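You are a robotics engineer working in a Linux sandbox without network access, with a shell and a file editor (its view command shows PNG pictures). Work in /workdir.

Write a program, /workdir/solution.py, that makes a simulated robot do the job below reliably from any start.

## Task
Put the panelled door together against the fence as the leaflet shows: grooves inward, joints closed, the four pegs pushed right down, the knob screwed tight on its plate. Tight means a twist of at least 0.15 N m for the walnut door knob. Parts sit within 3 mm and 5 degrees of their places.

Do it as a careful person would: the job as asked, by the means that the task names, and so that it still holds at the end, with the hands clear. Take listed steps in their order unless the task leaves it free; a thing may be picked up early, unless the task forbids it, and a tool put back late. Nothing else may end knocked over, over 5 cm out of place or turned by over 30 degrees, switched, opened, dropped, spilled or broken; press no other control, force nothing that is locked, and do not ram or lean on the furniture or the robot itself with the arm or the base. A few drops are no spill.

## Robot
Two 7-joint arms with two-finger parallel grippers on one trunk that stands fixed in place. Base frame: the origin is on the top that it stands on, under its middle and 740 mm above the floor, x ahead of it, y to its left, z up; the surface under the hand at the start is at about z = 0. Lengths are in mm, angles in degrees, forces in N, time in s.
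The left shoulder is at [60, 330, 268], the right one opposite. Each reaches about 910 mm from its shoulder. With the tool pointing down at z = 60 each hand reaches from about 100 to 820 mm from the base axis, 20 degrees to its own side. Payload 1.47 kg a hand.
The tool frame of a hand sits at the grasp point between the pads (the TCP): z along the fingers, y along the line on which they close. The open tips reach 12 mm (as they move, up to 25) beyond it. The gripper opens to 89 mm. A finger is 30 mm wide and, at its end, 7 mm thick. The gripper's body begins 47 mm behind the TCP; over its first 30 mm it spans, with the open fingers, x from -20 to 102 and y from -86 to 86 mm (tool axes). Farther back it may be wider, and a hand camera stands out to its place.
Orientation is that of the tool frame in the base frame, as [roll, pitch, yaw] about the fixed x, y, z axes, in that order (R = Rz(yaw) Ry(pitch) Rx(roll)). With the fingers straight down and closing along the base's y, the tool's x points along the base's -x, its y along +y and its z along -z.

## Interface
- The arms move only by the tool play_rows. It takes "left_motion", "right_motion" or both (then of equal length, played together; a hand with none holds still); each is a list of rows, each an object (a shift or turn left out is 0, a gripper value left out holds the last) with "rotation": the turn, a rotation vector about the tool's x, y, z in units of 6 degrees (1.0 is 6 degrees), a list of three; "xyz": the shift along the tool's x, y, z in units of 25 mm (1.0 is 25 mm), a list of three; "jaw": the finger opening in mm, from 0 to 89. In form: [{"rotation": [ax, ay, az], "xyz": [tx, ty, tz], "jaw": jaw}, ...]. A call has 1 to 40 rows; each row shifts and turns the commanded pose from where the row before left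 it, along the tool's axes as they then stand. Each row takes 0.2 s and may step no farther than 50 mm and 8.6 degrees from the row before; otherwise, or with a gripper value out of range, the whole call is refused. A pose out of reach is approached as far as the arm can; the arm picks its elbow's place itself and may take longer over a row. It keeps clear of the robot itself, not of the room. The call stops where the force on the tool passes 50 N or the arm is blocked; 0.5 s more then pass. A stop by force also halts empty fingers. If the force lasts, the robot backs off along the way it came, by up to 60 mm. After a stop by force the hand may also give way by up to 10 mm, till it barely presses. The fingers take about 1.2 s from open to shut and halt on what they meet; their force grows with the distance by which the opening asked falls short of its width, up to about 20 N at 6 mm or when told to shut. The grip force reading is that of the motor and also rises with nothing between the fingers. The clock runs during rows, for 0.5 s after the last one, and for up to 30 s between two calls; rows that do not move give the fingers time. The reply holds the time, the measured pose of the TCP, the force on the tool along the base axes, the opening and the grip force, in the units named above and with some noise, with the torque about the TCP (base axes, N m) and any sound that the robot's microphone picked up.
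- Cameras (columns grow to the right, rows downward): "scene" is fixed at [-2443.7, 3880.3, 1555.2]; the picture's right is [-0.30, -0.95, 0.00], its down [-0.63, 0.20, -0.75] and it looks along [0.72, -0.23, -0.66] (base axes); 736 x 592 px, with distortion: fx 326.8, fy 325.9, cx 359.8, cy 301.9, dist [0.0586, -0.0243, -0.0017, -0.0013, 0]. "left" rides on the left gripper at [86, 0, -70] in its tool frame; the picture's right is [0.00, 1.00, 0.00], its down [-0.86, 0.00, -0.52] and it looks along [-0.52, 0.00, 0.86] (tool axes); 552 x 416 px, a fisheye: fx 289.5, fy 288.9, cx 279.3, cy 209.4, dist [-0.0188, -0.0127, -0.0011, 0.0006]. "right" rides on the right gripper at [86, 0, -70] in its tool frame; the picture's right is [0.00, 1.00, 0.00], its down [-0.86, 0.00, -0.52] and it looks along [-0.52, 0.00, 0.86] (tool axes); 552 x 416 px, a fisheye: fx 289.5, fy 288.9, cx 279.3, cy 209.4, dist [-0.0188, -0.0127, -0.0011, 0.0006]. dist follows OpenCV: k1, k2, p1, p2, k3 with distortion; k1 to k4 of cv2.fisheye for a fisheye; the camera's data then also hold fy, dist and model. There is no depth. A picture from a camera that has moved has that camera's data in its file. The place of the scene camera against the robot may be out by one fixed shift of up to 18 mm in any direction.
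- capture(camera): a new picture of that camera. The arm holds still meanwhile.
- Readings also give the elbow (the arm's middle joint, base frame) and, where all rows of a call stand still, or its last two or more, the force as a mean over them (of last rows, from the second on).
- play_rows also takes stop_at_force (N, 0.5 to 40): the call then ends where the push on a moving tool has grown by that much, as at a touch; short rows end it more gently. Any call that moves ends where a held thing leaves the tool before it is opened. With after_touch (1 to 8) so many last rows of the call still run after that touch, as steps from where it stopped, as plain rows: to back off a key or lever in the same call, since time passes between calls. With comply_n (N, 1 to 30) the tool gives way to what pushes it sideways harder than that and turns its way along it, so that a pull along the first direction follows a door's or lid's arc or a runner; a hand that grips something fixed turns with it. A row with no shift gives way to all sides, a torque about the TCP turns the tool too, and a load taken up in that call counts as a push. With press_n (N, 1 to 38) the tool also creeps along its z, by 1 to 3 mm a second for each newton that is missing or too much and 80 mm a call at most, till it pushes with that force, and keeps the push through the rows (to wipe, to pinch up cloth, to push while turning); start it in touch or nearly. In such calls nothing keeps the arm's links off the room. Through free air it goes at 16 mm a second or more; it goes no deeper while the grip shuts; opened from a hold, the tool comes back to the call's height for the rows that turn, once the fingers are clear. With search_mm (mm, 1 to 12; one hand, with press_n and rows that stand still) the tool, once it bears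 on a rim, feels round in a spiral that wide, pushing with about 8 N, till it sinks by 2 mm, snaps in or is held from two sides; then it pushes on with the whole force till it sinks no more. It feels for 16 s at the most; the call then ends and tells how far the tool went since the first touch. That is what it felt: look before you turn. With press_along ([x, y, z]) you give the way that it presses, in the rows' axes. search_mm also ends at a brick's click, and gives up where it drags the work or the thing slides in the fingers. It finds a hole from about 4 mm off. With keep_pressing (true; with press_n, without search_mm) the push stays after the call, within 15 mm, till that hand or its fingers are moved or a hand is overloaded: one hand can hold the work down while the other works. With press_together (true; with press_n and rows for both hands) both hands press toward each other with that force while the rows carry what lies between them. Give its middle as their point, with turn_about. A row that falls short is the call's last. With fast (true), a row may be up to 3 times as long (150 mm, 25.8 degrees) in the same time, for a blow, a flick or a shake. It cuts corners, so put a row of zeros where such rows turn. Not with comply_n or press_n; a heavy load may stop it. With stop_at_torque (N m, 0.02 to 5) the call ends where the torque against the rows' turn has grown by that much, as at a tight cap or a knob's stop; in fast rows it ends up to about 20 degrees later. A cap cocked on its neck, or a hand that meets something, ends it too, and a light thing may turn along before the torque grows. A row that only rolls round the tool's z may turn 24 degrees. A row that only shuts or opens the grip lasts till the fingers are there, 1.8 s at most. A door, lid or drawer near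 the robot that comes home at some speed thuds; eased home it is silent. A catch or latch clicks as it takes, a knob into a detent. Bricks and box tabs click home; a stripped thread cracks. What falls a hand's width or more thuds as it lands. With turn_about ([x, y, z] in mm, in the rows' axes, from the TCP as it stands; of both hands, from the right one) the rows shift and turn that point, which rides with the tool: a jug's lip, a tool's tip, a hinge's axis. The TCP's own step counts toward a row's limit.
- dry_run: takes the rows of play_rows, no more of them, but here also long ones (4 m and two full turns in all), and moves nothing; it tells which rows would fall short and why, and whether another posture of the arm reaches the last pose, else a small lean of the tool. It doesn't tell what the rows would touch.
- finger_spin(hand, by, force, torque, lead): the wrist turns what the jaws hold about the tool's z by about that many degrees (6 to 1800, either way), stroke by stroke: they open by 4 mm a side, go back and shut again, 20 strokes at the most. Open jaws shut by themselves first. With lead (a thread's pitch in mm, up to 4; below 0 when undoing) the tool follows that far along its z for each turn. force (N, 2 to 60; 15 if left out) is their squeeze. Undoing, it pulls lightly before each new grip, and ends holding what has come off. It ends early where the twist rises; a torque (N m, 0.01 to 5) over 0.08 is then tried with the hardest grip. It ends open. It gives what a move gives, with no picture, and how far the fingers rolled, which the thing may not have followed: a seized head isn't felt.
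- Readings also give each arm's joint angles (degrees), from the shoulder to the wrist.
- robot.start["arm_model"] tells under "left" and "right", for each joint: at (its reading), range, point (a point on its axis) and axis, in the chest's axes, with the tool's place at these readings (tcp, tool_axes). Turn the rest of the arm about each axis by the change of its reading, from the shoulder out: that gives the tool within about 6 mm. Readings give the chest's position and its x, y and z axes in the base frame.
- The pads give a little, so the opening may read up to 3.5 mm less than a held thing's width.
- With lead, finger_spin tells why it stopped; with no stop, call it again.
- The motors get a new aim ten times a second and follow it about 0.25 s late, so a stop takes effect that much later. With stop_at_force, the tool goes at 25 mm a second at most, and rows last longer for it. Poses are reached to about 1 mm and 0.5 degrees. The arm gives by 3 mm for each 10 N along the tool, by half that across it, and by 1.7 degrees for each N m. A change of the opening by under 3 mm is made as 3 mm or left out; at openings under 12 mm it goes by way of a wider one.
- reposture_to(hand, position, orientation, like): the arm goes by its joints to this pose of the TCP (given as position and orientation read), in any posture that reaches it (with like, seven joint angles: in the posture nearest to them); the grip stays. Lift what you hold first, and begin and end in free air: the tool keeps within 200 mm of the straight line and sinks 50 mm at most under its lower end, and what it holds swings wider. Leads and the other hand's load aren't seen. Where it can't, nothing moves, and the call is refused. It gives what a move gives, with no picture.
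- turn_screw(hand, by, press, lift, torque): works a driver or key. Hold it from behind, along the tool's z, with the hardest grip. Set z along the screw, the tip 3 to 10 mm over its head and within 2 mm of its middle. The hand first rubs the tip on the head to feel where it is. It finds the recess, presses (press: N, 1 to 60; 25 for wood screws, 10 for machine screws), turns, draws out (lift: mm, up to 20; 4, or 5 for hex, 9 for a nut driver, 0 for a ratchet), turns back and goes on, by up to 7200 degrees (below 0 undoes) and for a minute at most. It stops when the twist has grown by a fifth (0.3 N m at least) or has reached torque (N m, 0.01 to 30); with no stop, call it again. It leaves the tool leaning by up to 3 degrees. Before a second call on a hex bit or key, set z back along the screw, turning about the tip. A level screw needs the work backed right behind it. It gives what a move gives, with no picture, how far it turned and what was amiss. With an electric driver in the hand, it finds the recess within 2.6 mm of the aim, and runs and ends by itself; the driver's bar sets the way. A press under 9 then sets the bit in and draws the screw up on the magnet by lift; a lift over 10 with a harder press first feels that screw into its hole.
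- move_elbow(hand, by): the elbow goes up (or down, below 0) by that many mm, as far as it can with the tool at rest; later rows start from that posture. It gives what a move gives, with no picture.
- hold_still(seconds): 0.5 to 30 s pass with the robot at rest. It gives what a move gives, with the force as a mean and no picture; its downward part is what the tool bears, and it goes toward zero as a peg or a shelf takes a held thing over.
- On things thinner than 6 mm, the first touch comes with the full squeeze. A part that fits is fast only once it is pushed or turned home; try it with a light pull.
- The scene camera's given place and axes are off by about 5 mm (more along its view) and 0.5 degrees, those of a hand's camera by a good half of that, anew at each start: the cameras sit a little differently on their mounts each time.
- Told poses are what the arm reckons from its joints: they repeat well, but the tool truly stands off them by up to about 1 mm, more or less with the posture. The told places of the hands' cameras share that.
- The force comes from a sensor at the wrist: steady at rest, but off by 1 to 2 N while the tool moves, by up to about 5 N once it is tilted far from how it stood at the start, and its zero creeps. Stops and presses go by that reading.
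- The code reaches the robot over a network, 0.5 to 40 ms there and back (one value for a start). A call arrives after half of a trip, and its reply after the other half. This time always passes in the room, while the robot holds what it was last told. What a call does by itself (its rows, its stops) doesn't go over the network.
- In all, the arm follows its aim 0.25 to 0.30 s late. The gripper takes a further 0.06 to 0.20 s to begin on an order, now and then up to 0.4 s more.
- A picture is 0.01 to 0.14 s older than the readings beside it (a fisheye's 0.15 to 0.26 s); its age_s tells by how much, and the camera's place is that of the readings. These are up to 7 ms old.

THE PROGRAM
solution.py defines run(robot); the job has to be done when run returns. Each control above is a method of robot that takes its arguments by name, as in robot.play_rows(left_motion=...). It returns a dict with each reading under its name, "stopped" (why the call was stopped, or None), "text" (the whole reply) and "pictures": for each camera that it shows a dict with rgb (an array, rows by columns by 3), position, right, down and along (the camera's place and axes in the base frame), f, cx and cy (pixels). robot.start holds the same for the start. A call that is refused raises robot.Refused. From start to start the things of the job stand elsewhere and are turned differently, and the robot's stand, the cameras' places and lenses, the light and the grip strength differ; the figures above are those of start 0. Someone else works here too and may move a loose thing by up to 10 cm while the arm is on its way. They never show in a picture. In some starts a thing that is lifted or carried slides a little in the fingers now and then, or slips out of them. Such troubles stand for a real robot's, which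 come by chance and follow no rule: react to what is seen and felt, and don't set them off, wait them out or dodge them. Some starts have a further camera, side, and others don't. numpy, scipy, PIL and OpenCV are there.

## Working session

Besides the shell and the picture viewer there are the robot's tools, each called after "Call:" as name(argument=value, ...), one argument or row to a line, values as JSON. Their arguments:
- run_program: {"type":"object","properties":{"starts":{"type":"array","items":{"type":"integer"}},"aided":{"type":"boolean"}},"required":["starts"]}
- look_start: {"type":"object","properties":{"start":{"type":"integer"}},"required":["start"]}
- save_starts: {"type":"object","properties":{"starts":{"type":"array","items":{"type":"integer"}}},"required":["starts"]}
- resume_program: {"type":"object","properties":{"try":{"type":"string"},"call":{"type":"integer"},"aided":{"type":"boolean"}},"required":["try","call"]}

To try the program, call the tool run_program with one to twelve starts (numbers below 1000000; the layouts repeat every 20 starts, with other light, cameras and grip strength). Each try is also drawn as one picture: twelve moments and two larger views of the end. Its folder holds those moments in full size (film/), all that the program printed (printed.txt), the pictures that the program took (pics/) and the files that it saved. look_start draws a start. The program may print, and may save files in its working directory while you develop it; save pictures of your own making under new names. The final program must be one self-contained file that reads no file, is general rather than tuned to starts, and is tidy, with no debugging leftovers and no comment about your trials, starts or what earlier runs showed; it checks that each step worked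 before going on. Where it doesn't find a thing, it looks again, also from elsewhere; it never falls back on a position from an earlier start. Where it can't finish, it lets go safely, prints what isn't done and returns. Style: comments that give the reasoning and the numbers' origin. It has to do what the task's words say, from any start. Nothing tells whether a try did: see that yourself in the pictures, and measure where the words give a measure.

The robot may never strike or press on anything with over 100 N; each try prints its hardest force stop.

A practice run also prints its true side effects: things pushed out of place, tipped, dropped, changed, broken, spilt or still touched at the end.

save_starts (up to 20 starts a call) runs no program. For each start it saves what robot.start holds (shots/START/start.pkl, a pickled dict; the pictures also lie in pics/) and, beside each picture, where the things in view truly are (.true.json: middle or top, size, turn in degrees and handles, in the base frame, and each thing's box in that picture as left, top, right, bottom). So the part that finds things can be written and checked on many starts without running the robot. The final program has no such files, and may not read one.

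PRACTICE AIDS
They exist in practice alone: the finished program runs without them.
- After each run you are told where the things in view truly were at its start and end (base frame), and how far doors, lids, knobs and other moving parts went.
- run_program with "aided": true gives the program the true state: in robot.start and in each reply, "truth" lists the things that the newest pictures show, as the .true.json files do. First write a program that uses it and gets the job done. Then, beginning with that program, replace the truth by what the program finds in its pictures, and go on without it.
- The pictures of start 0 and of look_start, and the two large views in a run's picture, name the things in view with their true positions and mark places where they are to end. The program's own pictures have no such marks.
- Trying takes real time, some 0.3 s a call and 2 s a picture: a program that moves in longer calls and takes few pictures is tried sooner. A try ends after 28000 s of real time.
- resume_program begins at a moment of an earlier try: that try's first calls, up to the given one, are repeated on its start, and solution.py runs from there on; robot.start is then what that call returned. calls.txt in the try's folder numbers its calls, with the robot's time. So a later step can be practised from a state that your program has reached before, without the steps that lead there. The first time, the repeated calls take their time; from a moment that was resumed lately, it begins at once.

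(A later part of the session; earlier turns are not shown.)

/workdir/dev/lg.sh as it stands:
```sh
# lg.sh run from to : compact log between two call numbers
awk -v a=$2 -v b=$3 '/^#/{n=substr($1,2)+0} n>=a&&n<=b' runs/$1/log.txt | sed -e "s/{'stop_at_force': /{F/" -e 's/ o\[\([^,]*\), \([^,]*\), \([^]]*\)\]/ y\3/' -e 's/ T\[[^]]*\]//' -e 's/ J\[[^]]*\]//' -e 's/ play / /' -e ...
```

```bash
cd /workdir; cat src/f_handling.py
```

```text
# --------------------------------------------------------------------------
# Handling: picking up, laying down, dragging and pushing
# --------------------------------------------------------------------------

# How a kind is held: the width between the pads, the height of the fingertips over
# its foot, and how far off its middle it may be taken without tipping in the fingers.
Hold = namedtuple("Hold", "width tips offsets")
HOLDS = {"hinge stile": Hold(36, 3, (0, 25, -25, 50, -50)), "knob stile": Hold(36, 3, (0, 25, -25, 50, -50)),
         "end rail": Hold(36, 3, (0, 18, -18, 35, -35)), "narrow rail": Hold(26, 3, (0, 18, -18, 35, -35)),
         "panel": Hold(55, 2.5, (0, 18, -18, 35, -35)), "knob": Hold(28, 10, (0,)),
         "plate": Hold(26, 0.7, (0,)), "peg": Hold(8, 24, (0,)),
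         "peg (lying)": Hold(8, 1.5, (0, 10, -10, 20, -20)), "peg (crosswise)": Hold(38, 1.5, range(-14, 15, 2)),
         "knob (lying)": Hold(28, 5, (7,)), "knob (upturned)": Hold(28, 2, (0,))}
# A fallen thing is taken at `offset` with a `lean`, turned by `angle`, and stood with its point
# `foot` on the table. The hand may lean 55 degrees one way and 35 the other before its
# wrist or its camera comes down. A lying knob rests on its two rims, 69 degrees from upright.
Righting = namedtuple("Righting", "offset lean angle foot result")
RIGHTING = {"peg (lying)": Righting(1, 55, 90, (-19, 0, 4), "peg"),
            "knob (lying)": Righting(1.5, 40, 69, (-11, 0, 8.5), "knob"),
            "knob (upturned)": Righting(-11, 55, 90, (-14, 0, 8), "knob (lying)")}
# The hand is `offset` along the thing, turned by `turn` against it, and leans by `lean`
# about the line on which it closes.
Grip = namedtuple("Grip", "arm offset turn lean", defaults=[0])
CLEARANCE = 10.0  # the fingers come down this much wider than the thing
LIFT = 32.0  # over the highest loose thing, the knob stile's stud


def grip_pose(thing, grip, hold=None):
    hold = hold or HOLDS[thing.kind]
    flat = compose(thing.pose, [grip.offset, 0, grip.turn])
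    return grip.arm.unwound(tips_at(flat, thing.z + hold.tips, hold.width, (0, grip.lean)))


def hovering(pose, opening):
    return raised(pose, max(HOVER + tip_depth(opening) - pose[2], 25))


class Handling(Bench):
    def serves(self, grip, thing, room):
        pose, width = grip_pose(thing, grip), HOLDS[thing.kind].width
        return (self.promising(grip.arm, pose) and grip.arm.reaches(hovering(pose, width))
                and room.passes(hand_points(width + CLEARANCE), [pose]))

    def grips(self, thing, room, leans=(0,)):
        turns = range(0, 360, 30 if thing.round else 180)
        choices = itertools.product(self.arms, HOLDS[thing.kind].offsets, turns, leans)
        return [grip for grip in itertools.starmap(Grip, choices) if self.serves(grip, thing, room)]

    def spots(self, thing, room, near, keep_off, yaws=(0, 180, 90, 270, 45, 135, 225, 315)):
        """Free places for the thing, the least way from the poses `near` first."""
        places = lattice(np.arange(-330, 61, 30), np.arange(-570, 571, 30), [0])
        places = [compose(self.fence, place) for place in places]
        places = [place for place in places if all(apart(place, arm.shoulder) > 280 for arm in self.arms)]
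        places.sort(key=lambda place: sum(apart(place, pose) for pose in near))
        for place, yaw in itertools.product(places, yaws):
            spot = thing.at(place + [0, 0, yaw])
            if room.takes(spot) and not (keep_off and keep_off.heights(spot.to_base(spot.underside), 12).any()):
                yield spot

    def plan(self, thing, goals, keep_off=None):
        """The next move toward one of the goals: (grip, where to), or None if no grip is
        to be had. Without goals, any place will do that is off the area `keep_off`."""
        for margin, spacing in ((5, 22), (1, 22), (1, 12)):
            room = self.room(margin, thing)
            # The knob is too tall for its foot to be dragged; near a shoulder a leaning hand takes it.
            leans = (0, 12, -12, 24, -24) if thing.kind == "knob" else (0,)
            here = self.grips(thing, room, leans)
            there = {goal: self.grips(goal, room) for goal in goals}
            direct = [(grip, goal) for grip in here for goal in goals if grip in there[goal]]
            if direct:
                return min(direct, key=lambda way: self.effort(thing, *way))
            onward = {grip for grips in there.values() for grip in grips}
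            if here and (onward or not goals) and (margin == 1 or not goals):
                near = [thing.pose] + [goal.pose for goal in goals[:1]]
                for spot in self.spots(thing, self.room(spacing, thing), near, keep_off):
                    grips = self.grips(spot, room, leans)
                    common = [grip for grip in here if grip in grips]
                    if common and (not goals or onward.intersection(grips)):
                        return min(((grip, spot) for grip in common), key=lambda way: self.effort(thing, *way))
        return None

    def effort(self, thing, grip, goal):
        """Prefers a grip at the middle, the arm already at work, and little turning."""
        rolls = [abs(grip.arm.roll(grip_pose(each, grip))) for each in (thing, goal)]
        turning = abs(grip_pose(thing, grip)[3] - grip_pose(goal, grip)[3])
        change = grip.arm is not self.working
        return 4 * abs(grip.offset) + 4 * abs(grip.lean) + 60 * change + 0.5 * max(rolls) + 0.3 * turning

    def fetch(self, thing, goals, keep_off=None):
        """Gets the thing into a hand that can take it to one of the goals, by way of the
        table where one grip does not serve for both ends. Returns (grip, goal)."""
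        for _ in range(5):
            way = self.plan(thing, goals, keep_off)
            if way is None:
                self.drag(thing)
                continue
            grip, goal = self.take(thing, way[0]), way[1]
            if goal in goals or not goals:
                return grip, goal
            self.lay(thing, grip, goal)
        raise Retry(f"cannot get hold of the {thing.kind}")

    def bring(self, thing, goals, keep_off=None):
        self.lay(thing, *self.fetch(thing, goals, keep_off))

    def seize(self, thing, grip, hold=None, wider=CLEARANCE):
        """Comes down round the thing from above it and shuts."""
        arm, hold = grip.arm, hold or HOLDS[thing.kind]
        pose = grip_pose(thing, grip, hold)
        above = hovering(pose, hold.width)
        if np.abs(above - arm.pose).max() > 4 or arm.jaw != hold.width + wider:
            self.travel(arm, above, hold.width + wider)
        if arm.move(raised(pose, 25), pose, step=5, touch=8):
            raise Retry(f"the fingers came down on something at the {thing.kind}")
        arm.set_jaw(0)
        self.check_hold(arm, thing, hold)
        # The pads centre the thing and turn it with them; only its lengthwise place is its own.
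        along = relative(arm.measured()[[0, 1, 3]], thing.pose)[0]
        missed = along - relative(pose[[0, 1, 3]], thing.pose)[0]
        thing.pose, self.held = compose(arm.pose[[0, 1, 3]], [along, 0, -grip.turn]), thing
        return grip if thing.round else grip._replace(offset=grip.offset - missed * math.cos(math.radians(grip.turn)))

    def check_hold(self, arm, thing, hold=None):
        width = (hold or HOLDS[thing.kind]).width
        if not width - 4.5 < arm.read("opening") < width + 2:  # the pads give by up to 3.5 mm
            raise Retry(f"the {thing.kind} is not in the fingers")

    def take(self, thing, grip):
        arm, hold = grip.arm, HOLDS[thing.kind]
        self.travel(arm, hovering(grip_pose(thing, grip), hold.width), hold.width + CLEARANCE)
        self.locate(arm, thing)
        grip = self.carrying = self.seize(thing, grip)
        self.follow(arm, [raised(arm.pose, LIFT)], step=16)
        self.check_hold(arm, thing)
        return grip

    def lay(self, thing, grip, goal):
        arm, pose = grip.arm, grip_pose(goal, grip)
        self.travel(arm, raised(pose, LIFT))
        self.check_hold(arm, thing)
        self.follow(arm, [raised(pose, -0.3)], step=5, touch=10)
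        if arm.measured()[2] > pose[2] + 10:
            raise Retry(f"something is in the way of the {thing.kind}")
        thing.z = goal.z
        self.release(arm)
        self.locate(arm, thing)

    def release(self, arm, wider=CLEARANCE):
        """Opens a little and goes straight up."""
        self.held = self.carrying = None
        opening = arm.set_jaw(min(arm.read("opening") + 1.5 + wider, OPEN))
        self.follow(arm, [hovering(arm.pose, opening)], step=25, rest=2)

    def let_go(self):
        """Leaves the working hand empty and over the table. What it carries is laid on the
        nearest free spot, or else lowered till it touches: it is never dropped."""
        arm, thing, grip = self.working, self.held, self.carrying
        if grip:
            try:
                self.check_hold(arm, thing)
                room = self.room(1, thing)
                for spot in self.spots(thing, self.room(22, thing), [thing.pose], Thing("site", self.fence)):
                    if self.serves(grip, spot, room):
                        return self.lay(thing, grip, spot)
            except Retry:
                pass
            if self.held and arm.read("opening") > 3:
                self.follow(arm, [raised(arm.pose, -thing.z)], step=4, touch=5)
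        if self.held and thing.z > 1:
            self.loose.remove(thing)  # where it has got to remains to be seen
        if self.held or arm.pose[2] < HOVER + tip_depth(0) - 5:
            self.release(arm, 6)

    @staticmethod
    def pressing(arm, flat, z, roll):
        """The pose that puts the tips of the shut fingers on a point, leaning them toward
        the shoulder as far as the reach demands; None if 35 degrees are not enough."""
        bearing = arm.bearing(flat)
        for lean in range(0, 36, 5):
            pose = hand_pose([*flat[:2], bearing + 180 - roll], z, lean * turn_z(roll - 180)[:2, 1])
            tips = lattice([-15, 15], [-7, 7], [tip_depth(0)]) @ hand_axes(pose).T
            pose[:3] -= tips[tips[:, 2] < tips[:, 2].min() + 0.1].mean(0)
            if arm.reaches(pose, -6) and arm.reaches(raised(pose, LIFT), -6):
                return pose
        return None

    def drag(self, thing):
        """Draws a thing that cannot be gripped where it lies (too near a shoulder or a
        neighbour) into the open, with the shut fingers pressing on its top."""
        tight, wide, points = self.room(0, thing), self.room(6, thing), hand_points(0)
        top = thing.z + max(solid.high[2] for solid in thing.solids[:2])
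        spot = compose(thing.pose, [22 * (thing.kind == "knob stile"), 0, 0])  # beside the stud
        for length, heading in itertools.product(range(20, 200, 15), range(0, 360, 15)):
            shift = turn_z(heading)[:, 0] * length
            if not all(tight.takes(thing.at(thing.pose + shift * s)) for s in spaced(8 / length, 1, 5 / length)):
                continue
            if not all(self.grips(thing.at(thing.pose + shift * s), wide) for s in (1, 1 - 10 / length)):
                continue
            for arm, roll in itertools.product(sorted(self.arms, key=lambda a: apart(a.shoulder, spot)), (90, -90, 0)):
                start = self.pressing(arm, spot, top, roll)
                if start is None:
                    continue
                # The hand takes its lean on the way in from where it can still stand upright.
                out = compose([*arm.shoulder[:2], arm.bearing(start)], [max(apart(start, arm.shoulder), 250), 0, 0])
                upright = hand_pose([*out[:2], start[3]], HOVER + tip_depth(0))
                path = between([start, start + [*shift, 0, 0, 0]])
                if all(map(arm.reaches, path)) and tight.passes(points, [upright, *path]):
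                    return self.drag_along(arm, thing, upright, start, shift)
        raise Retry(f"the {thing.kind} is hemmed in")

    def drag_along(self, arm, thing, upright, start, shift):
        above, before = raised(start, LIFT), thing.pose.copy()
        self.travel(arm, upright, 0)
        self.follow(arm, [above], rest=2)
        if thing.kind == thing.part:
            self.measure(arm, thing)
            start = start + [*(thing.pose - before)[:2], 0, 0, 0, 0]
        # 2.5 mm past the touch, the arm's give makes about 8 N.
        if arm.move(raised(start, -2.5), step=4, touch=20):
            raise Retry(f"the fingers came down on something at the {thing.kind}")
        arm.move(arm.pose + [*shift, 0, 0, 0], step=8, touch=20)
        thing.pose[:2] += (arm.pose - start)[:2]
        self.follow(arm, [raised(arm.pose, LIFT), upright], rest=2)
        self.locate(arm, thing)

    def sweep(self, board):
        """Pushes a board off what it has fallen on, by the clearest way into the open. The fingers
        pass 2 mm over the flat boards, so they lose touch with it as soon as it lies flat too."""
        wide, tight, ways = self.room(10, board), self.room(3, board), []
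        lengths, outline = np.arange(30, 300, 10), board.to_base(board.underside)
        for side in (90, 270, 0, 180):
            shifted = outline + lengths[:, None, None] * turn_z(board.pose[2] + side)[:, 0]
            blocked = np.minimum(wide.heights[cells_at(shifted)] / THICK, 10).mean(1)
            costs = np.cumsum(10 + 50 * blocked) + 3000 * blocked + (side % 180 == 0)  # above all, a free end
            ways += [(cost, side, length) for cost, length in zip(costs, lengths)]
        for (_, side, length), arm, turn in itertools.product(sorted(ways), self.by_turn(), (0, 180)):
            # The fingers' edges push, wide apart on a side. They come down 20 mm short, as its place is rough.
            spread, back = (60, board.underside[:, 1].max()) if side % 180 else (8, board.underside[:, 0].max())
            start, end = (arm.unwound(hand_pose(compose(board.pose + [0, 0, side], [s - back - 15, 0, turn]),
                                                THICK + 2 + tip_depth(spread))) for s in (-20, length))
            if (all(self.promising(arm, raised(pose, by)) for pose in (start, end) for by in (0, 45))
                    and tight.passes(hand_points(spread), between([start, end]))):
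                self.travel(arm, hovering(start, spread), spread)
                if not arm.move(start, step=5, touch=6):
                    arm.move(end, step=5, touch=10)
                return self.follow(arm, [raised(arm.pose, 45)], rest=2)
        raise Retry(f"no hand can push the {board.kind} down")

    def righting_places(self, thing, way):
        """An arm, a spot to take the thing from and one to stand it on. Both are in line with the arm, and
        the thing points away from it: then the wrist alone does the turning. Nearer than 425 mm, the
        wrist would come up against the arm's base as it leans back."""
        wide, room = self.room(30, thing), self.room(5, thing)
        points = np.vstack([hand_points(HOLDS[thing.kind].width + CLEARANCE), WRIST])
        for spot in self.spots(thing, wide, [thing.pose], Thing("site", self.fence), yaws=[0]):
            for arm, nearer in itertools.product(self.by_turn(), (0, 50, 100, 150)):
                spot.pose[2] = arm.bearing(spot.pose) + 180
                stand = thing.at(compose(spot.pose, [nearer, 0, 0]))
                poses = [grip_pose(at, Grip(arm, way.offset, 0, lean))
                         for at, lean in ((spot, 0), (spot, way.lean), (stand, way.lean - way.angle))]
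                if (apart(spot.pose, arm.shoulder) > 425 and wide.takes(stand)
                        and all(self.promising(arm, pose) for pose in poses) and room.passes(points, poses)):
                    return arm, spot, stand
        raise Retry(f"no room to stand the {thing.part} up")

    def stand_up(self, thing):
        if thing.kind == "peg (lying)" and not self.grips(thing, self.room(1, thing)):
            thing.become("peg (crosswise)", 90)  # along a wall, it can only be taken by its ends
            self.bring(thing, [], Thing("site", self.fence))
            thing.become("peg (lying)", -90)
        way, hold = RIGHTING[thing.kind], HOLDS[thing.kind]._replace(tips=0.4)
        arm, spot, stand = self.righting_places(thing, way)
        self.bring(thing, [spot])
        if abs(wrap(thing.pose[2] - spot.pose[2])) > 20:
            raise Retry(f"the {thing.part} has rolled")
        grip = Grip(arm, way.offset, 0, way.lean)
        self.travel(arm, hovering(grip_pose(thing, grip._replace(lean=0), hold), hold.width), hold.width + CLEARANCE)
        self.follow(arm, [hovering(grip_pose(thing, grip, hold), hold.width)], rest=2)
        self.seize(thing, grip, hold)
        foot = (thing.to_base(way.foot) - arm.pose[:3]) @ hand_axes(arm.pose)
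        end = arm.pose - [0, 0, 0, 0, 0, way.angle]
        end[:3] = stand.origin - hand_axes(end) @ foot
        self.follow(arm, [raised(arm.pose, 45), raised(end, 30), raised(end, 10)], step=16, rest=2)
        self.check_hold(arm, thing)
        self.follow(arm, [raised(end, -3)], step=1.2, touch=3)
        self.release(arm)
        thing.pose, thing.z = stand.pose, 0.0
        thing.become(way.result)
        self.follow(arm, [hand_pose(arm.pose[[0, 1, 3]], 100)], rest=2)

    def upright_ones(self, kind):
        """The loose things of a kind that stand. Fallen ones are stood up first: at once
        if they can be gripped, otherwise when their neighbours have gone."""
        for thing in self.loose_ones(kind):
            while thing.kind != kind and (self.grips(thing, self.room(1, thing))
                                          or all(other.kind != kind for other in self.loose)):
                self.stand_up(thing)
        return [thing for thing in self.loose if thing.kind == kind]

    def push(self, contact, distance, force, spread):
        """Pushes from the point `contact` ([x, y, heading]) on for `distance` mm, or till the force
        is reached, and returns how far it got. The edges of the fingers, `spread` apart, are upright
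        and keep the thing square; where there is no room for that, the back of a finger does it."""
        for turn, opening, depth in ((180, spread, 15), (0, spread, 15), (90, 0, 9), (270, 0, 9)):
            start, end = (hand_pose(compose(contact, [s - depth, 0, turn]), 3 + tip_depth(opening))
                          for s in (-5, distance))
            for arm in self.by_turn():
                start, end = arm.unwound(start), arm.unwound(end)
                if arm.reaches(start) and arm.reaches(end) and self.clear_of_tall(opening, end):
                    self.travel(arm, hovering(start, opening), opening)
                    if arm.move(start, step=5, touch=8):
                        raise Retry("the fingers came down on something")
                    arm.move(end, step=1.5, touch=force, rest=2)
                    short = relative(contact, end)[0] - relative(contact, arm.measured())[0]
                    self.follow(arm, [start, hovering(start, opening)], step=25, rest=2)
                    return distance - short
        raise Retry("no hand can push there")

    def clear_of_tall(self, opening, pose):
        leaflet = [thing for thing in self.things if thing.kind == "leaflet"]
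        return Room(self.clutter, leaflet, 2).passes(hand_points(opening), [pose])
```

```bash
cd /workdir; cat src/g_door.py
```

```text
# --------------------------------------------------------------------------
# The door, in the leaflet's order
# --------------------------------------------------------------------------

# Places in the fence's axes. They follow from the parts' sizes: stiles 36 wide, rails
# 108 between the shoulders, and three equal openings of 46 between the rails.
PLACES = [("hinge stile", (-18, 0, 90)), ("end rail", (-90, 113, 180)), ("panel", (-90, 72, 0)),
          ("narrow rail", (-90, 36, 0)), ("panel", (-90, 0, 0)), ("narrow rail", (-90, -36, 0)),
          ("panel", (-90, -72, 0)), ("end rail", (-90, -113, 0)), ("knob stile", (-162, 0, -90))]
# The hole farthest from the block comes first, while there is a choice of pegs to reach it with.
PEGS = [(stile, hole) for stile in (0, 8) for hole in PEG_HOLES]
STEPS = [kind for kind, _ in PLACES] + ["peg"] * len(PEGS) + ["plate", "knob"]

END_RAILS, KNOB_STILE = (1, 7), 8
REVERSIBLE = ("panel", "narrow rail")  # the same either way round

# Where each is laid down, from its place: clear of its joint (tenons are 26 long, the fence's
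# arms 30) and with room for a finger beside it, or behind a tenon.
LAID = [(-38, 0), (-34, 0)] + [(-14, -29)] * 5 + [(-34, -22), (-46, 0)]
STILE_SHORT = -18.0  # how far a stile can go in with a finger still in front of it
# A rail is led by its rear tenon, as the panel leaves no room for a finger beside its body.
BY_TENON, TENON_TIP = Hold(24, 3, ()), 79.5
# Where to try a hole, along and across the pads. It takes a thing from 0.8 mm off; the
# pads centre the thing across, so only along them can it be far out.
PECKS = [(0, 0), (1.2, 0), (-1.2, 0), (0.6, 1.1), (-0.6, -1.1), (-0.6, 1.1), (0.6, -1.1),
         (2.5, 0), (-2.5, 0), (3.8, 0), (-3.8, 0)]
PITCH = 1.0  # the knob goes down its 6.5 mm of thread in six turns
TWIST = 0.22  # N m: the 0.15 asked for, and a margin for the wrist's sensor
ATTEMPTS = 8  # for each step


class Door(Handling):
    def free_end(self, rail):
        """The tip of an end rail's rear tenon, in the fence's axes."""
        tips = [relative(self.fence, compose(rail.pose, [x, 0, 0]))[:2] for x in (-TENON_TIP, TENON_TIP)]
        return min(tips, key=tuple)

    def frame(self, number):
        """The axes in which a part has its place: the fence's, but shifted to the parts that it has
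        to meet. Those are measured in the same picture as it is, so that the arm's errors cancel."""
        if number == 0:
            return self.fence
        if number == KNOB_STILE:
            shift = np.mean([self.free_end(self.built[rail]) for rail in END_RAILS], axis=0) + [90 + TENON_TIP, 0]
        else:
            shift = relative(self.fence, self.built[0].pose)[:2] - PLACES[0][1][:2]
        return compose(self.fence, [*shift, 0])

    def place(self, number, dx=0.0, dy=0.0):
        return compose(self.frame(number), np.add(PLACES[number][1], [dx, dy, 0]))

    def misplacement(self, number, part, period=180):
        """How far the part is from its place, in the fence's axes."""
        dx, dy, turn = relative(self.frame(number), part.pose) - PLACES[number][1]
        return dx, dy, wrap(turn, period)

    @staticmethod
    def swing(dy, turn):
        """How far aside such a misplacement puts the tip of an end rail's rear tenon."""
        return dy - TENON_TIP * math.radians(turn)

    def lies_ready(self, number, part):
        """Whether the part is where it gets laid down, or further in, and the right way round."""
        dx, dy, turn = self.misplacement(number, part, 180 if part.kind in REVERSIBLE else 360)
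        return (part.groove_known and abs(turn) < 7
                and LAID[number][0] - 12 < dx < 4 and LAID[number][1] - 12 < dy < 8)

    def choose(self, number):
        """Of equal parts: one on the site, else the nearest one that can be gripped."""
        site = Thing("site", self.fence)
        return min(self.loose_ones(PLACES[number][0]), key=lambda thing: (
            not self.lies_ready(number, thing), not site.heights(thing.to_base(thing.underside)).any(),
            not self.grips(thing, self.room(1, thing)), apart(thing.pose, self.fence)))

    def make_room(self, part, laid, home):
        """Moves off the site what lies where the part and the fingers round it will be."""
        for thing in list(self.loose):
            outline = thing.to_base(thing.underside)
            if thing is not part and (laid.heights(outline, 40).any() or home.heights(outline, 15).any()):
                self.bring(thing, [], Thing("site", self.fence))

    def find_groove(self, rail):
        """An end rail's groove shows as a dark band, but only from well to the side."""
        darkness = {}
        for side in (1, -1):
            # The camera 140 mm to the side and as high, looking across the rail or along it.
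            poses = [hand_pose(compose(compose(rail.pose, [along, 140 * side, 90 * side + turn]), [-86, 0, 180]), 72)
                     for turn in (0, 30, -30, 60, -60) for along in (0, 40, -40)]
            for arm, pose in itertools.islice(self.reachable(poses, OPEN, self.by_turn()), 1):
                self.travel(arm, pose, OPEN)
                view = self.measure(arm, rail)
                face = rail.to_base(lattice([0], [18 * side], [0]) + lattice(np.arange(-45, 46, 2), [0], [15, 10, 3]))
                red = view.colours(face)[:, 0].reshape(-1, 3)
                seen = np.isfinite(red).all(1) & (cast(self.things, view.eye, face[2::3] - view.eye)[0] > 0.98)
                if seen.sum() > 8:
                    upper, middle, lower = np.median(red[seen], axis=0)
                    darkness[side] = 1 - 2 * middle / (upper + lower)
            if abs(darkness.get(side, 0.1) - 0.1) > 0.07:
                break
        if darkness.get(1, 0.1) < darkness.get(-1, 0.1):
            rail.pose[2] += 180
        rail.groove_known = bool(darkness)

    def inspect(self, number, part, arms):
        """Measures the part, and those that it has to meet, in one picture from above the joint."""
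        middle = relative(self.fence, part.pose)
        poses = [hand_pose(compose(self.fence, [min(middle[0] + 25, -70) + x, middle[1] + y, 180]), 95)
                 for x in (0, 30) for y in (0, 40)]
        others = ([self.built[rail] for rail in END_RAILS] if number == KNOB_STILE
                  else self.built[:min(number, 2)] or [self.fixed["fence"]])
        for arm, pose in itertools.islice(self.reachable(poses, 60, arms), 1):
            self.travel(arm, pose, 60)
            self.measure(arm, part, others)
            return self.misplacement(number, part)
        raise Retry("no hand can look at the joint")

    def staged(self, number, part, dx, dy):
        """The part as it would lie at (dx, dy) from its place, the same end first as now."""
        pose = self.place(number, dx, dy)
        return part.at([*pose[:2], part.pose[2] + wrap(pose[2] - part.pose[2], 180)])

    def leading_grip(self, number, part):
        """The grip and hold with which the part can be slid all the way to its joint."""
        hold, offset = HOLDS[part.kind], 0.0
        if number in END_RAILS:
            hold, offset = BY_TENON, -math.copysign(TENON_TIP, math.cos(math.radians(part.pose[2] - self.fence[2])))
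        ends = [self.staged(number, part, dx, LAID[number][1])
                for dx in (LAID[number][0], STILE_SHORT * ("stile" in part.kind))]
        # Near a shoulder the hand has to lean; past 24 degrees its camera would come down on the door.
        grips = [Grip(arm, offset, turn, lean) for arm in self.arms for turn in (0, 180) for lean in range(-24, 25, 6)]
        for grip in sorted(grips, key=lambda g: (abs(g.lean), g.arm is not self.working,
                                                 abs(g.arm.roll(grip_pose(part, g))))):
            poses = [grip_pose(end, grip, hold) for end in ends]
            if all(grip.arm.reaches(pose) and self.clear_of_tall(hold.width + 4, pose) for pose in poses):
                return grip, hold
        raise Retry(f"no hand can slide the {part.kind}")

    def glide(self, number, part, grip, hold, dx, dy, force):
        """Slides the held part on the table toward (dx, dy) from its place. Returns the dx reached."""
        goal = raised(grip_pose(self.staged(number, part, dx, dy), grip, hold), -0.3)
        self.follow(grip.arm, [goal], step=2, touch=force, rest=2)
        return dx + relative(self.fence, grip.arm.measured())[0] - relative(self.fence, goal)[0]

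    def enter(self, number, part, grip, hold):
        """Leads a stile or an end rail into its joint, which has 2 to 3 mm of play. Where it
        catches, it is drawn back and tried 1 mm aside. Returns whether it went in."""
        rail, (dx, dy, turn) = number in END_RAILS, self.misplacement(number, part)
        # Hand and camera disagree by up to 2 mm, so a rail that is in already is led against its last miss.
        aside = np.clip(part.led - self.swing(dy, turn), -3, 3) if rail and dx > STILE_SHORT else 0.0
        grip = self.seize(part, grip, hold, 7)
        if dy < -5:
            self.glide(number, part, grip, hold, -30, dy / 2, 10)
        for attempt in range(6):
            if attempt or dx < STILE_SHORT:
                self.glide(number, part, grip, hold, -30 if rail else -34, aside, 10)
            free = grip.arm.read("torque")[2]
            dx = self.glide(number, part, grip, hold, *((4, aside, 8) if rail else (STILE_SHORT, aside, 4.5)))
            torque = grip.arm.read("torque")[2] - free  # a stile's caught end makes 0.12 N m at 1 N
            entered = dx > STILE_SHORT - 1.2 and (rail or abs(torque) < 0.12)
            if entered:
                break
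            # A tenon meets the groove's solid end at dx = -25.5, and its bottom at -20.5.
            too_far_out = number == 0 or (dx < -22) == rail
            aside -= (1 if too_far_out else -1) * np.sign(PLACES[number][1][1] if rail else round(torque, 1))
        else:
            self.glide(number, part, grip, hold, LAID[number][0], 0, 10)
        part.z, part.led = 0.0, aside
        self.release(grip.arm, 3)
        return entered

    def shove(self, part, heading, back, distance, force, spread):
        """Pushes the part on by `distance` at most, at its face `back` mm behind its middle."""
        contact = compose([*part.pose[:2], self.fence[2] + heading], [-back, 0, 0])
        part.pose[:2] += self.push(contact, distance, force, spread) * turn_z(contact[2])[:2, 0]
        part.pose[2] += wrap(self.fence[2] - part.pose[2], 90)

    def advance(self, number, part):
        """Looks at the part and does the next thing that it needs. False once it is home."""
        grip, hold = self.leading_grip(number, part)
        dx, dy, turn = self.inspect(number, part, [grip.arm, *self.arms])
        if "stile" in part.kind:
            if dx > -1.5 and abs(turn) < 0.6:
                return False
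            if number == KNOB_STILE and dx < LAID[number][0] + 3 and self.true_rails():
                self.inspect(number, part, [grip.arm, *self.arms])
            if dx > STILE_SHORT - 1.5 or self.enter(number, part, grip, hold):
                self.shove(part, 0, 18, 6 - self.misplacement(number, part)[0], 12, 70)
        elif number in END_RAILS:
            if dx > -1.2 and abs(self.swing(dy, turn)) < 1.2:
                return False
            self.enter(number, part, grip, hold)
        elif dx < -1.5 and dy > -25:  # no room for a finger beside it
            self.shove(part, 0, 58.5, -dx, 10, 0 if part.kind == "narrow rail" else 30)
        elif dy < -1.2 or abs(turn) > 1.5:
            if dx < -1.5:
                self.glide(number, part, self.seize(part, grip), hold, 0, dy, 10)
                part.z = 0.0
                self.release(grip.arm, 6)
            self.shove(part, 90, hold.width / 2, -self.misplacement(number, part)[1], 10, 50)
        else:
            return False
        return True

    def true_rails(self):
        """The end rails can swing by 2 degrees in their mortises, 5 mm at the free tenons. If
        these are not as far apart as the knob stile's mortises, sets them anew and says so."""
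        left, right = (self.free_end(self.built[rail])[1] - PLACES[rail][1][1] for rail in END_RAILS)
        for rail in END_RAILS if abs(left - right) > 1.8 else ():
            self.settle(rail, self.built[rail])
        return abs(left - right) > 1.8

    def settle(self, number, part):
        if all(self.advance(number, part) for _ in range(5)):
            raise Retry(f"the {part.kind} does not go home")

    def fit(self, number):
        part, laid = self.choose(number), self.place(number, *LAID[number])
        self.make_room(part, part.at(laid), part.at(self.place(number)))
        for _ in range(3):
            if not part.groove_known:
                self.find_groove(part)  # if no camera gets to see it here, one will on the site
            if self.lies_ready(number, part):
                self.settle(number, part)
                return self.done(part)
            turns = (0,) if part.groove_known and part.kind not in REVERSIBLE else (0, 180)
            self.bring(part, [part.at(laid + [0, 0, turn]) for turn in turns])
        raise Retry(f"the {part.kind} does not come to lie by its place")

    # ---- pegs, plate and knob

    def seats(self, thing, target, spot, z):
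        """The thing as it is to stand at height z on a spot of the target, turned every way."""
        return [thing.at([*target.to_base([*spot, 0])[:2], yaw], z) for yaw in range(0, 360, 30)]

    def hold_over(self, thing, seats):
        grip, goal = self.fetch(thing, seats)
        # From this height the camera sees the thing's foot and its seat, one clear of the other.
        self.travel(grip.arm, raised(grip_pose(goal, grip), 38))
        return grip.arm

    def aim(self, arm, target, spot, z):
        """The pose that stands the held thing on its seat, from a picture that shows both."""
        self.check_hold(arm, self.held)
        self.measure(arm, target, [self.held])
        return arm.pose + [*(self.seats(self.held, target, spot, z)[0].origin - self.held.origin), 0, 0, 0]

    def thread(self, arm, target, spot, z, rim):
        """Lowers the held thing to height z past a rim at height `rim`. If it lands on the
        rim it is lifted and tried a little aside: to feel round would drag the door along."""
        thing, home = self.held, self.aim(arm, target, spot, z)
        for along, across in PECKS:
            aim = home + [*turn_z(home[3]) @ [along, across, 0], 0, 0, 0]
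            self.follow(arm, [raised(aim, rim - z + 12)], step=10, rest=1)
            if not self.follow(arm, [raised(aim, rim - z - 5)], step=1.5, touch=4):
                # 2 mm too deep, the arm's give makes 7 N.
                self.follow(arm, [raised(aim, -2)], step=2, touch=15)
                thing.z = z
                return self.release(arm)
            if thing.z > rim + 1.5:
                # An early touch: it has slid down in the fingers, which also misled the aim.
                thing.z = rim
                self.follow(arm, [raised(arm.pose, 38 + z - rim)], step=10, rest=2)
                home = self.aim(arm, target, spot, z)
            else:
                self.follow(arm, [raised(arm.pose, 12)], step=10)
                self.check_hold(arm, thing)
        raise Retry(f"the {thing.kind} does not go in")

    def press_top(self, thing, force):
        """Presses on the thing with the shut fingers, and returns how much too high it stands."""
        for arm, pose in itertools.islice(self.reachable([hand_pose([*thing.pose[:2], yaw], thing.top + tip_depth(0))
                                                          for yaw in self.working.pose[3] + np.arange(0, 360, 30)],
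                                                         0, self.by_turn(), thing), 1):
            self.travel(arm, raised(pose, 25), 0)
            arm.move(raised(pose, -1 - force / 5), step=2, touch=force, rest=2)
            excess = arm.measured()[2] - pose[2]
            self.follow(arm, [raised(pose, 25)], step=25, rest=2)
            return excess
        raise Retry(f"no hand reaches the {thing.kind}")

    def done(self, thing):
        self.loose.remove(thing)
        self.built.append(thing)

    def peg(self, stile, spot):
        hole, pegs = Thing("hole", compose(stile.pose, [*spot, 0]), THICK), self.upright_ones("peg")
        peg = min(pegs, key=lambda peg: apart(peg.pose, hole.pose))
        if apart(peg.pose, hole.pose) > 5:
            # The one with most grips that also serve at the hole.
            room, seats = self.room(1), self.seats(peg, hole, (0, 0), 0.0)
            onward = {grip for seat in seats for grip in self.grips(seat, room)}
            peg = max(pegs, key=lambda peg: len(onward.intersection(self.grips(peg, self.room(1, peg)))))
            self.thread(self.hold_over(peg, seats), hole, (0, 0), 0.0, THICK)
        # Right down, it stands on the table. If it does not get there, the joint is not shut.
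        peg.z = 0.0
        excess = self.press_top(peg, 25)
        if excess > 2:
            self.square_up()
        if abs(excess) > 2:
            raise Retry("the peg is not right down")
        self.done(peg)

    def plate(self):
        plate, stile = self.loose_ones("plate")[0], self.built[KNOB_STILE]
        if apart(plate.pose, stile.to_base([*STUD, 0])) > 3:
            arm = self.hold_over(plate, self.seats(plate, stile, STUD, THICK))
            self.thread(arm, stile, STUD, THICK, STUD_TOP)
            self.measure(arm, plate, [stile])
        if apart(plate.pose, stile.to_base([*STUD, 0])) > 3:
            raise Retry("the plate is not on the stud")
        self.done(plate)

    def screw(self, arm):
        """Turns the knob between the fingers, and returns whether the twist was reached."""
        self.carrying = None  # on its thread, it would lift the door with it
        for _ in range(5):
            arm.reading = self.robot.finger_spin(hand=arm.side, by=1800, lead=PITCH, torque=TWIST)
            if arm.reading["stopped"]:
                break
        arm.pose, tight = arm.measured(), "torque" in (arm.reading["stopped"] or "")
        self.release(arm, 0)
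        return tight

    def knob(self):
        knob, plate = self.upright_ones("knob")[0], self.built[-1]
        if apart(knob.pose, plate.pose) > 5:
            arm = self.hold_over(knob, self.seats(knob, plate, (0, 0), plate.top))
            for _ in range(2):
                home = self.aim(arm, plate, (0, 0), plate.top)
                self.follow(arm, [raised(home, 20)], step=10, rest=1)
                self.follow(arm, [raised(home, 2)], step=1.2, touch=4)
                if knob.z < STUD_TOP + 2:
                    break
                knob.z = STUD_TOP  # an early touch: it has slid down in the fingers
                self.follow(arm, [raised(arm.pose, 32)], step=10, rest=2)
        for _ in range(3):
            if not self.held:
                grips = self.grips(knob, self.room(1, knob))
                if not grips:
                    break
                arm = self.seize(knob, min(grips, key=lambda grip: self.effort(knob, grip, knob))).arm
            knob.z = plate.top
            tight, excess = self.screw(arm), self.press_top(knob, 10)
            if excess < -2:
                raise Retry("the knob has come off the stud")
            if tight and excess < 1.5:
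                return self.done(knob)
            knob.z += excess
        raise Retry("the knob is not tight")

    def square_up(self):
        """Screwing may have shifted the door: centres it, and closes it up against the fence."""
        stile = self.built[KNOB_STILE]
        for attempt in range(4):
            self.inspect(KNOB_STILE, stile, self.by_turn())
            dx, aside, turn = relative(self.fence, stile.pose) - PLACES[KNOB_STILE][1]
            if attempt and dx > -2.5 and abs(wrap(turn)) < 0.8 and abs(aside) < 2.5:
                return
            if abs(aside) > 2:
                rail = stile.at(compose(self.fence, [-90, aside + math.copysign(113, aside), 0]))
                self.shove(rail, -math.copysign(90, aside), 18, abs(aside), 15, 50)
            self.shove(stile, 0, 18, 6 - dx, 12, 70)
        raise Retry("the door does not lie square against the fence")

    # ---- the whole job

    def step(self):
        number = len(self.built)
        if number < len(PLACES):
            self.fit(number)
        elif STEPS[number] == "peg":
            stile, hole = PEGS[number - len(PLACES)]
            self.peg(self.built[stile], hole)
        elif STEPS[number] == "plate":
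            self.plate()
        else:
            self.knob()

    def build(self):
        self.get_up()
        troubles = Counter()
        while troubles[len(self.built)] < ATTEMPTS:
            try:
                survey = self.survey()
                if not self.calibrated:
                    self.calibrate(survey)
                for board in [thing for thing in self.loose if thing.z == ASKEW][:1]:
                    self.sweep(board)
                    raise Retry(f"the {board.kind} lay askew")
                while len(self.built) < len(STEPS):
                    self.step()
                return self.square_up()
            except (Retry, self.robot.Refused) as trouble:
                print(f"Looking again: {trouble}.")
                troubles[len(self.built)] += 1
                if not isinstance(trouble, Slip):
                    self.failed.append((self.working, self.working.goal))
                self.clear_hand()
        raise GiveUp("too much went wrong")

    def clear_hand(self):
        try:
            self.let_go()
        except (Retry, self.robot.Refused) as trouble:
            print(f"While letting go: {trouble}.")


def run(robot):
    door = Door(robot)
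    try:
        door.build()
        print("The door is together.")
    except (GiveUp, Retry, robot.Refused) as trouble:
        print(f"Stopped: {trouble}. Not done: {', '.join(STEPS[len(door.built):] or ['squaring up'])}.")
        door.clear_hand()
    try:
        door.rise(door.working)
    except (Retry, robot.Refused) as trouble:
        print(f"The hand stays low: {trouble}.")
```

```bash
cd /workdir; awk 'length>120' solution.py | wc -l; W=170 bash dev/lg.sh 031_start83 215 236 x; echo ------; W=170 bash dev/lg.sh 031_start87 190 202 x; echo -----; W=170 bash dev/lg.sh 031_start96 368 381 x
```

```text
0
#215 r {F10.0} t426.1 p[401.3,-273.4,28.0] y0.1 F[-0.5,0.9,2.7] w26.0 g28.3 
#216 r t427.0 p[401.2,-273.5,26.9] y0.1 F[0.1,0.2,0.3] w33.2 g0.0 
#217 r t428.3 p[400.6,-273.3,74.0] y0.1 F[0.3,-0.2,0.1] w33.2 g0.0 
> push [ 401.03 -286.53 89.99] 28.180865955318367 10 50
#218 r t431.9 p[402.2,-306.6,73.0] y89.9 F[0.4,0.2,0.2] w50.0 g0.1 
#219 r {F8.0} t434.5 p[400.7,-306.4,25.9] y89.8 F[0.3,0.0,0.1] w50.0 g0.0 
#220 r {F10.0} t440.0 p[400.2,-274.4,26.1] y89.8 F[0.3,-0.1,0.1] w50.0 g0.1 
#221 r t441.9 p[400.9,-307.1,72.9] y89.8 F[0.3,0.0,0.0] w50.0 g0.1 
> inspect 5 narrow rail[ 401. -246.4 -0. ] ..
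#222 r t445.6 p[420.3,-245.9,94.8] y0.2 F[0.4,0.4,-0.1] w60.0 g0.1 
#223 cap right -> pic 40
< narrow rail[ 401.6 -245.8 -0.3]
 off 5 [ 0.6 -0.41 -0.3 ]
=== state 6 after call 223
> fit 6
> bring panel[ 368.9 -732.9 108.2] ..
> drag panel[ 368.9 -732.9 108.2]
#224 r t448.0 p[397.1,-468.1,75.3] y16.9 F[0.4,0.2,0.5] w0.0 g21.4 
#225 r t450.2 p[368.5,-733.1,74.8] y37.2 F[0.3,0.4,0.3] w0.0 g21.2 
#226 r t451.3 p[368.6,-732.9,74.9] y37.7 F[0.3,0.3,0.2] w0.0 g21.2 
#227 cap right -> pic 41
< panel[ 368.8 -735.2 108.3]
#228 r {F20.0} t453.6 p[369.8,-735.0,42.8] y37.7 F[-1.0,2.3,6.4] w0.0 g22.2 
#229 r {F20.0} t455.6 p[386.9,-707.1,42.8] y37.6 F[-0.9,-2.4,5.3] w0.0 g22.0 
#230 r t457.1 p[369.5,-732.9,73.9] y37.4 F[0.2,0.2,0.1] w0.0 g20.3 
#231 cap right -> pic 42
< panel[ 385.8 -707.7 108.3]
> take panel[ 385.8 -707.7 108.3] G(right,35.0,0)
RETRY no clear way for the hand build>step>fit>bring>fetch>take>travel
> let_go
=== state r231 after call 231
> survey
#232 r t460.1 p[381.9,-419.5,74.1] y23.4 F[0.6,0.2,0.2] w0.0 g20.8 
#233 r t463.2 p[388.8,-241.3,319.5] y15.1 F[0.3,0.2,0.0] w0.0 g21.0 
#234 r t464.6 p[399.9,-169.2,319.7] y-0.1 F[0.2,0.2,0.2] w83.2 g0.0 
#235 cap right -> pic 43
#236 r t466.4 p[422.0,-432.7,320.1] y5.3 F[-0.1,0.5,0.0] w88.8 g0.0 
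------
#190 r t381.3 p[400.4,-188.7,70.8] y-0.1 F[0.4,-0.1,-0.2] w62.0 g0.1 
> push [ 400.4 -216.31 90.09] 28.32555069248271 10 50
#191 r t384.9 p[401.0,-236.0,73.1] y90.2 F[0.2,0.0,-0.1] w50.0 g0.1 
#192 r {F8.0} t387.5 p[401.1,-236.1,26.1] y90.2 F[0.2,0.2,0.0] w50.0 g0.0 
#193 r {F10.0} t393.0 p[400.7,-204.2,25.9] y90.2 F[0.2,0.0,0.0] w50.0 g0.0 
#194 r t395.1 p[400.2,-236.8,73.2] y90.2 F[0.2,-0.1,0.0] w50.0 g0.1 
> inspect 4 panel[ 400.3 -161.7 0.1] ..
#195 r t398.9 p[420.8,-161.4,95.1] y0.2 F[0.4,0.0,-0.2] w60.0 g0.0 
#196 cap right -> pic 39
< panel[ 399.8 -161.4 0.2]
 off 4 [-0.63 -1.01 0.1 ]
=== state 5 after call 196
> fit 5
> bring narrow rail[ 491.8 -462.6 131.8] ..
> take narrow rail[ 491.8 -462.6 131.8] G(right,0.0,0)
#197 r t401.9 p[492.2,-463.0,75.1] y-48.2 F[0.4,0.1,-0.2] w36.0 g0.0 
#198 cap right -> pic 40
< narrow rail[ 491.6 -461.9 132.1]
> seize narrow rail[ 491.6 -461.9 132.1] G(right,0.0,0)
#199 r {F8.0} t404.5 p[491.9,-461.1,42.6] y-47.9 F[0.2,-0.3,0.9] w36.0 g0.1 stopped in row 10 (right hand): the force on the tool changed by as much as was asked; the com
RETRY the fingers came down on something at the narrow rail build>step>fit>bring>fetch>take>seize
> let_go
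#200 r t405.7 p[491.8,-461.0,42.5] y-47.9 F[0.3,-0.2,-0.3] w43.2 g0.0 
#201 r t407.0 p[491.8,-461.6,73.7] y-47.9 F[0.3,-0.3,-0.5] w43.2 g0.0 
=== state r201 after call 201
> survey
#202 r t411.0 p[387.4,-242.8,319.8] y15.1 F[0.3,-0.1,-0.4] w43.2 g0.0 
-----
#368 r {F4.0} t742.2 p[332.6,-321.8,61.1] y29.9 F[0.1,-0.5,-0.4] w8.0 g28.3 
#369 r {F15.0} t744.4 p[332.9,-321.7,49.2] y29.9 F[-1.2,-0.7,5.1] w8.0 g27.8 
#370 r t746.0 p[332.8,-321.7,49.2] y29.9 F[0.1,-0.5,-0.5] w19.6 g0.1 
#371 r t747.4 p[332.8,-321.9,75.4] y29.9 F[0.2,-0.5,-0.6] w19.6 g0.0 
> press_top peg[ 332.3 -322.5 360. ] 25
#372 r t749.5 p[331.7,-322.7,87.2] y29.9 F[0.0,-0.5,-0.6] w0.0 g23.0 
#373 r {F25.0} t753.7 p[334.0,-322.5,61.5] y29.9 F[-2.8,-0.5,11.6] w0.0 g22.0 
#374 r t755.0 p[332.2,-322.3,87.7] y29.9 F[0.0,-0.6,-0.6] w0.0 g22.6 
=== state 13 after call 374
> plate
> take plate[ 425.6 -609.9 -0.4]z10 G(right,0.0,180)
#375 r t758.0 p[426.1,-610.3,75.3] y-0.1 F[0.0,-0.2,-0.6] w36.0 g0.1 
#376 cap right -> pic 66
< plate[ 425.4 -609.5 -0.4]z10
> seize plate[ 425.4 -609.5 -0.4]z10 G(right,0.0,180)
#377 r {F8.0} t760.4 p[425.6,-609.2,35.8] y-0.1 F[0.2,-0.4,-0.5] w36.0 g0.0 
#378 r t761.8 p[426.5,-609.8,39.4] y-0.2 F[-0.3,0.8,5.8] w0.0 g23.2 
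RETRY the plate is not in the fingers build>step>plate>hold_over>fetch>take>seize>check_hold
> let_go
#379 r t763.2 p[426.1,-609.7,39.3] y-0.2 F[0.2,-0.4,-0.5] w8.0 g0.0 
#380 r t764.6 p[425.4,-609.2,75.8] y-0.2 F[0.1,-0.6,-0.8] w8.0 g0.1 
=== state r380 after call 380
> survey
#381 r t766.7 p[396.7,-323.1,75.1] y11.4 F[0.1,-0.5,-0.4] w8.0 g0.1 
```

```bash
cd /workdir; cat runs/031_start8{2,3,7}/printed.txt runs/031_start96/printed.txt; ls runs/031_start82; cat dev/errs.py
```

```text
Looking again: the knob is not where it was.
  at call 414 step 14
The door is together.
real 1651
Looking again: no clear way for the hand.
  at call 231 step 6
Looking again: the panel has slipped out.
  at call 266 step 6
The door is together.
real 1840
Looking again: the fingers came down on something at the narrow rail.
  at call 199 step 5
The door is together.
real 1648
Looking again: the plate is not in the fingers.
  at call 378 step 13
The door is together.
real 1653
calls.txt
film
film.png
log.txt
pics
pics.pkl
printed.txt
solution.py
state_1.pkl
state_10.pkl
state_11.pkl
state_12.pkl
state_13.pkl
state_14.pkl
state_15.pkl
state_2.pkl
state_3.pkl
state_4.pkl
state_5.pkl
state_6.pkl
state_7.pkl
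state_8.pkl
state_9.pkl
state_r414.pkl
# true y errors (against the fence) of the boards: when each was done, and in the last pictures
exec(open('/workdir/dev/show.py').read())
import os
for run in sys.argv[1:]:
    if not os.path.exists(f'{run}/state_15.pkl'): continue
    P=pickle.load(open(run+'/pics.pkl','rb')); s=int(run.split('start')[1]); F=[t for t in layout(s) if t.kind=='fence'][0].pose
    log=open(run+'/log.txt').read(); import re
    calls={int(a):int(b) for a,b in re.findall(r'=== state (\d+) after call (\d+)',log)}
    def at(n,number):
        k,p=PLACES[number]; q=compose(F,p)
        for pic in reversed([x for x in P if x['n']<=n]):
            T=[t for t in pic['truth'] if KIND.get(t['name'],t['name'])==k and apart(t['centre'],q)<8]
            if T: return int(T[0]['centre'][1]-q[1])
    d,E,fixed,built,loose=state(run,15)
    print(run[5:],'done',[at(calls[i+1],i) for i in range(9)],'end',[at(9999,i) for i in range(9)],'est',[round(float(relative(fixed['fence'].pose,t.pose)[1]-PLACES[i][1][1]),1) for i,t in enumerate(built[:9])],'fence',(fixed['fence'].pose-F).round(1))
```

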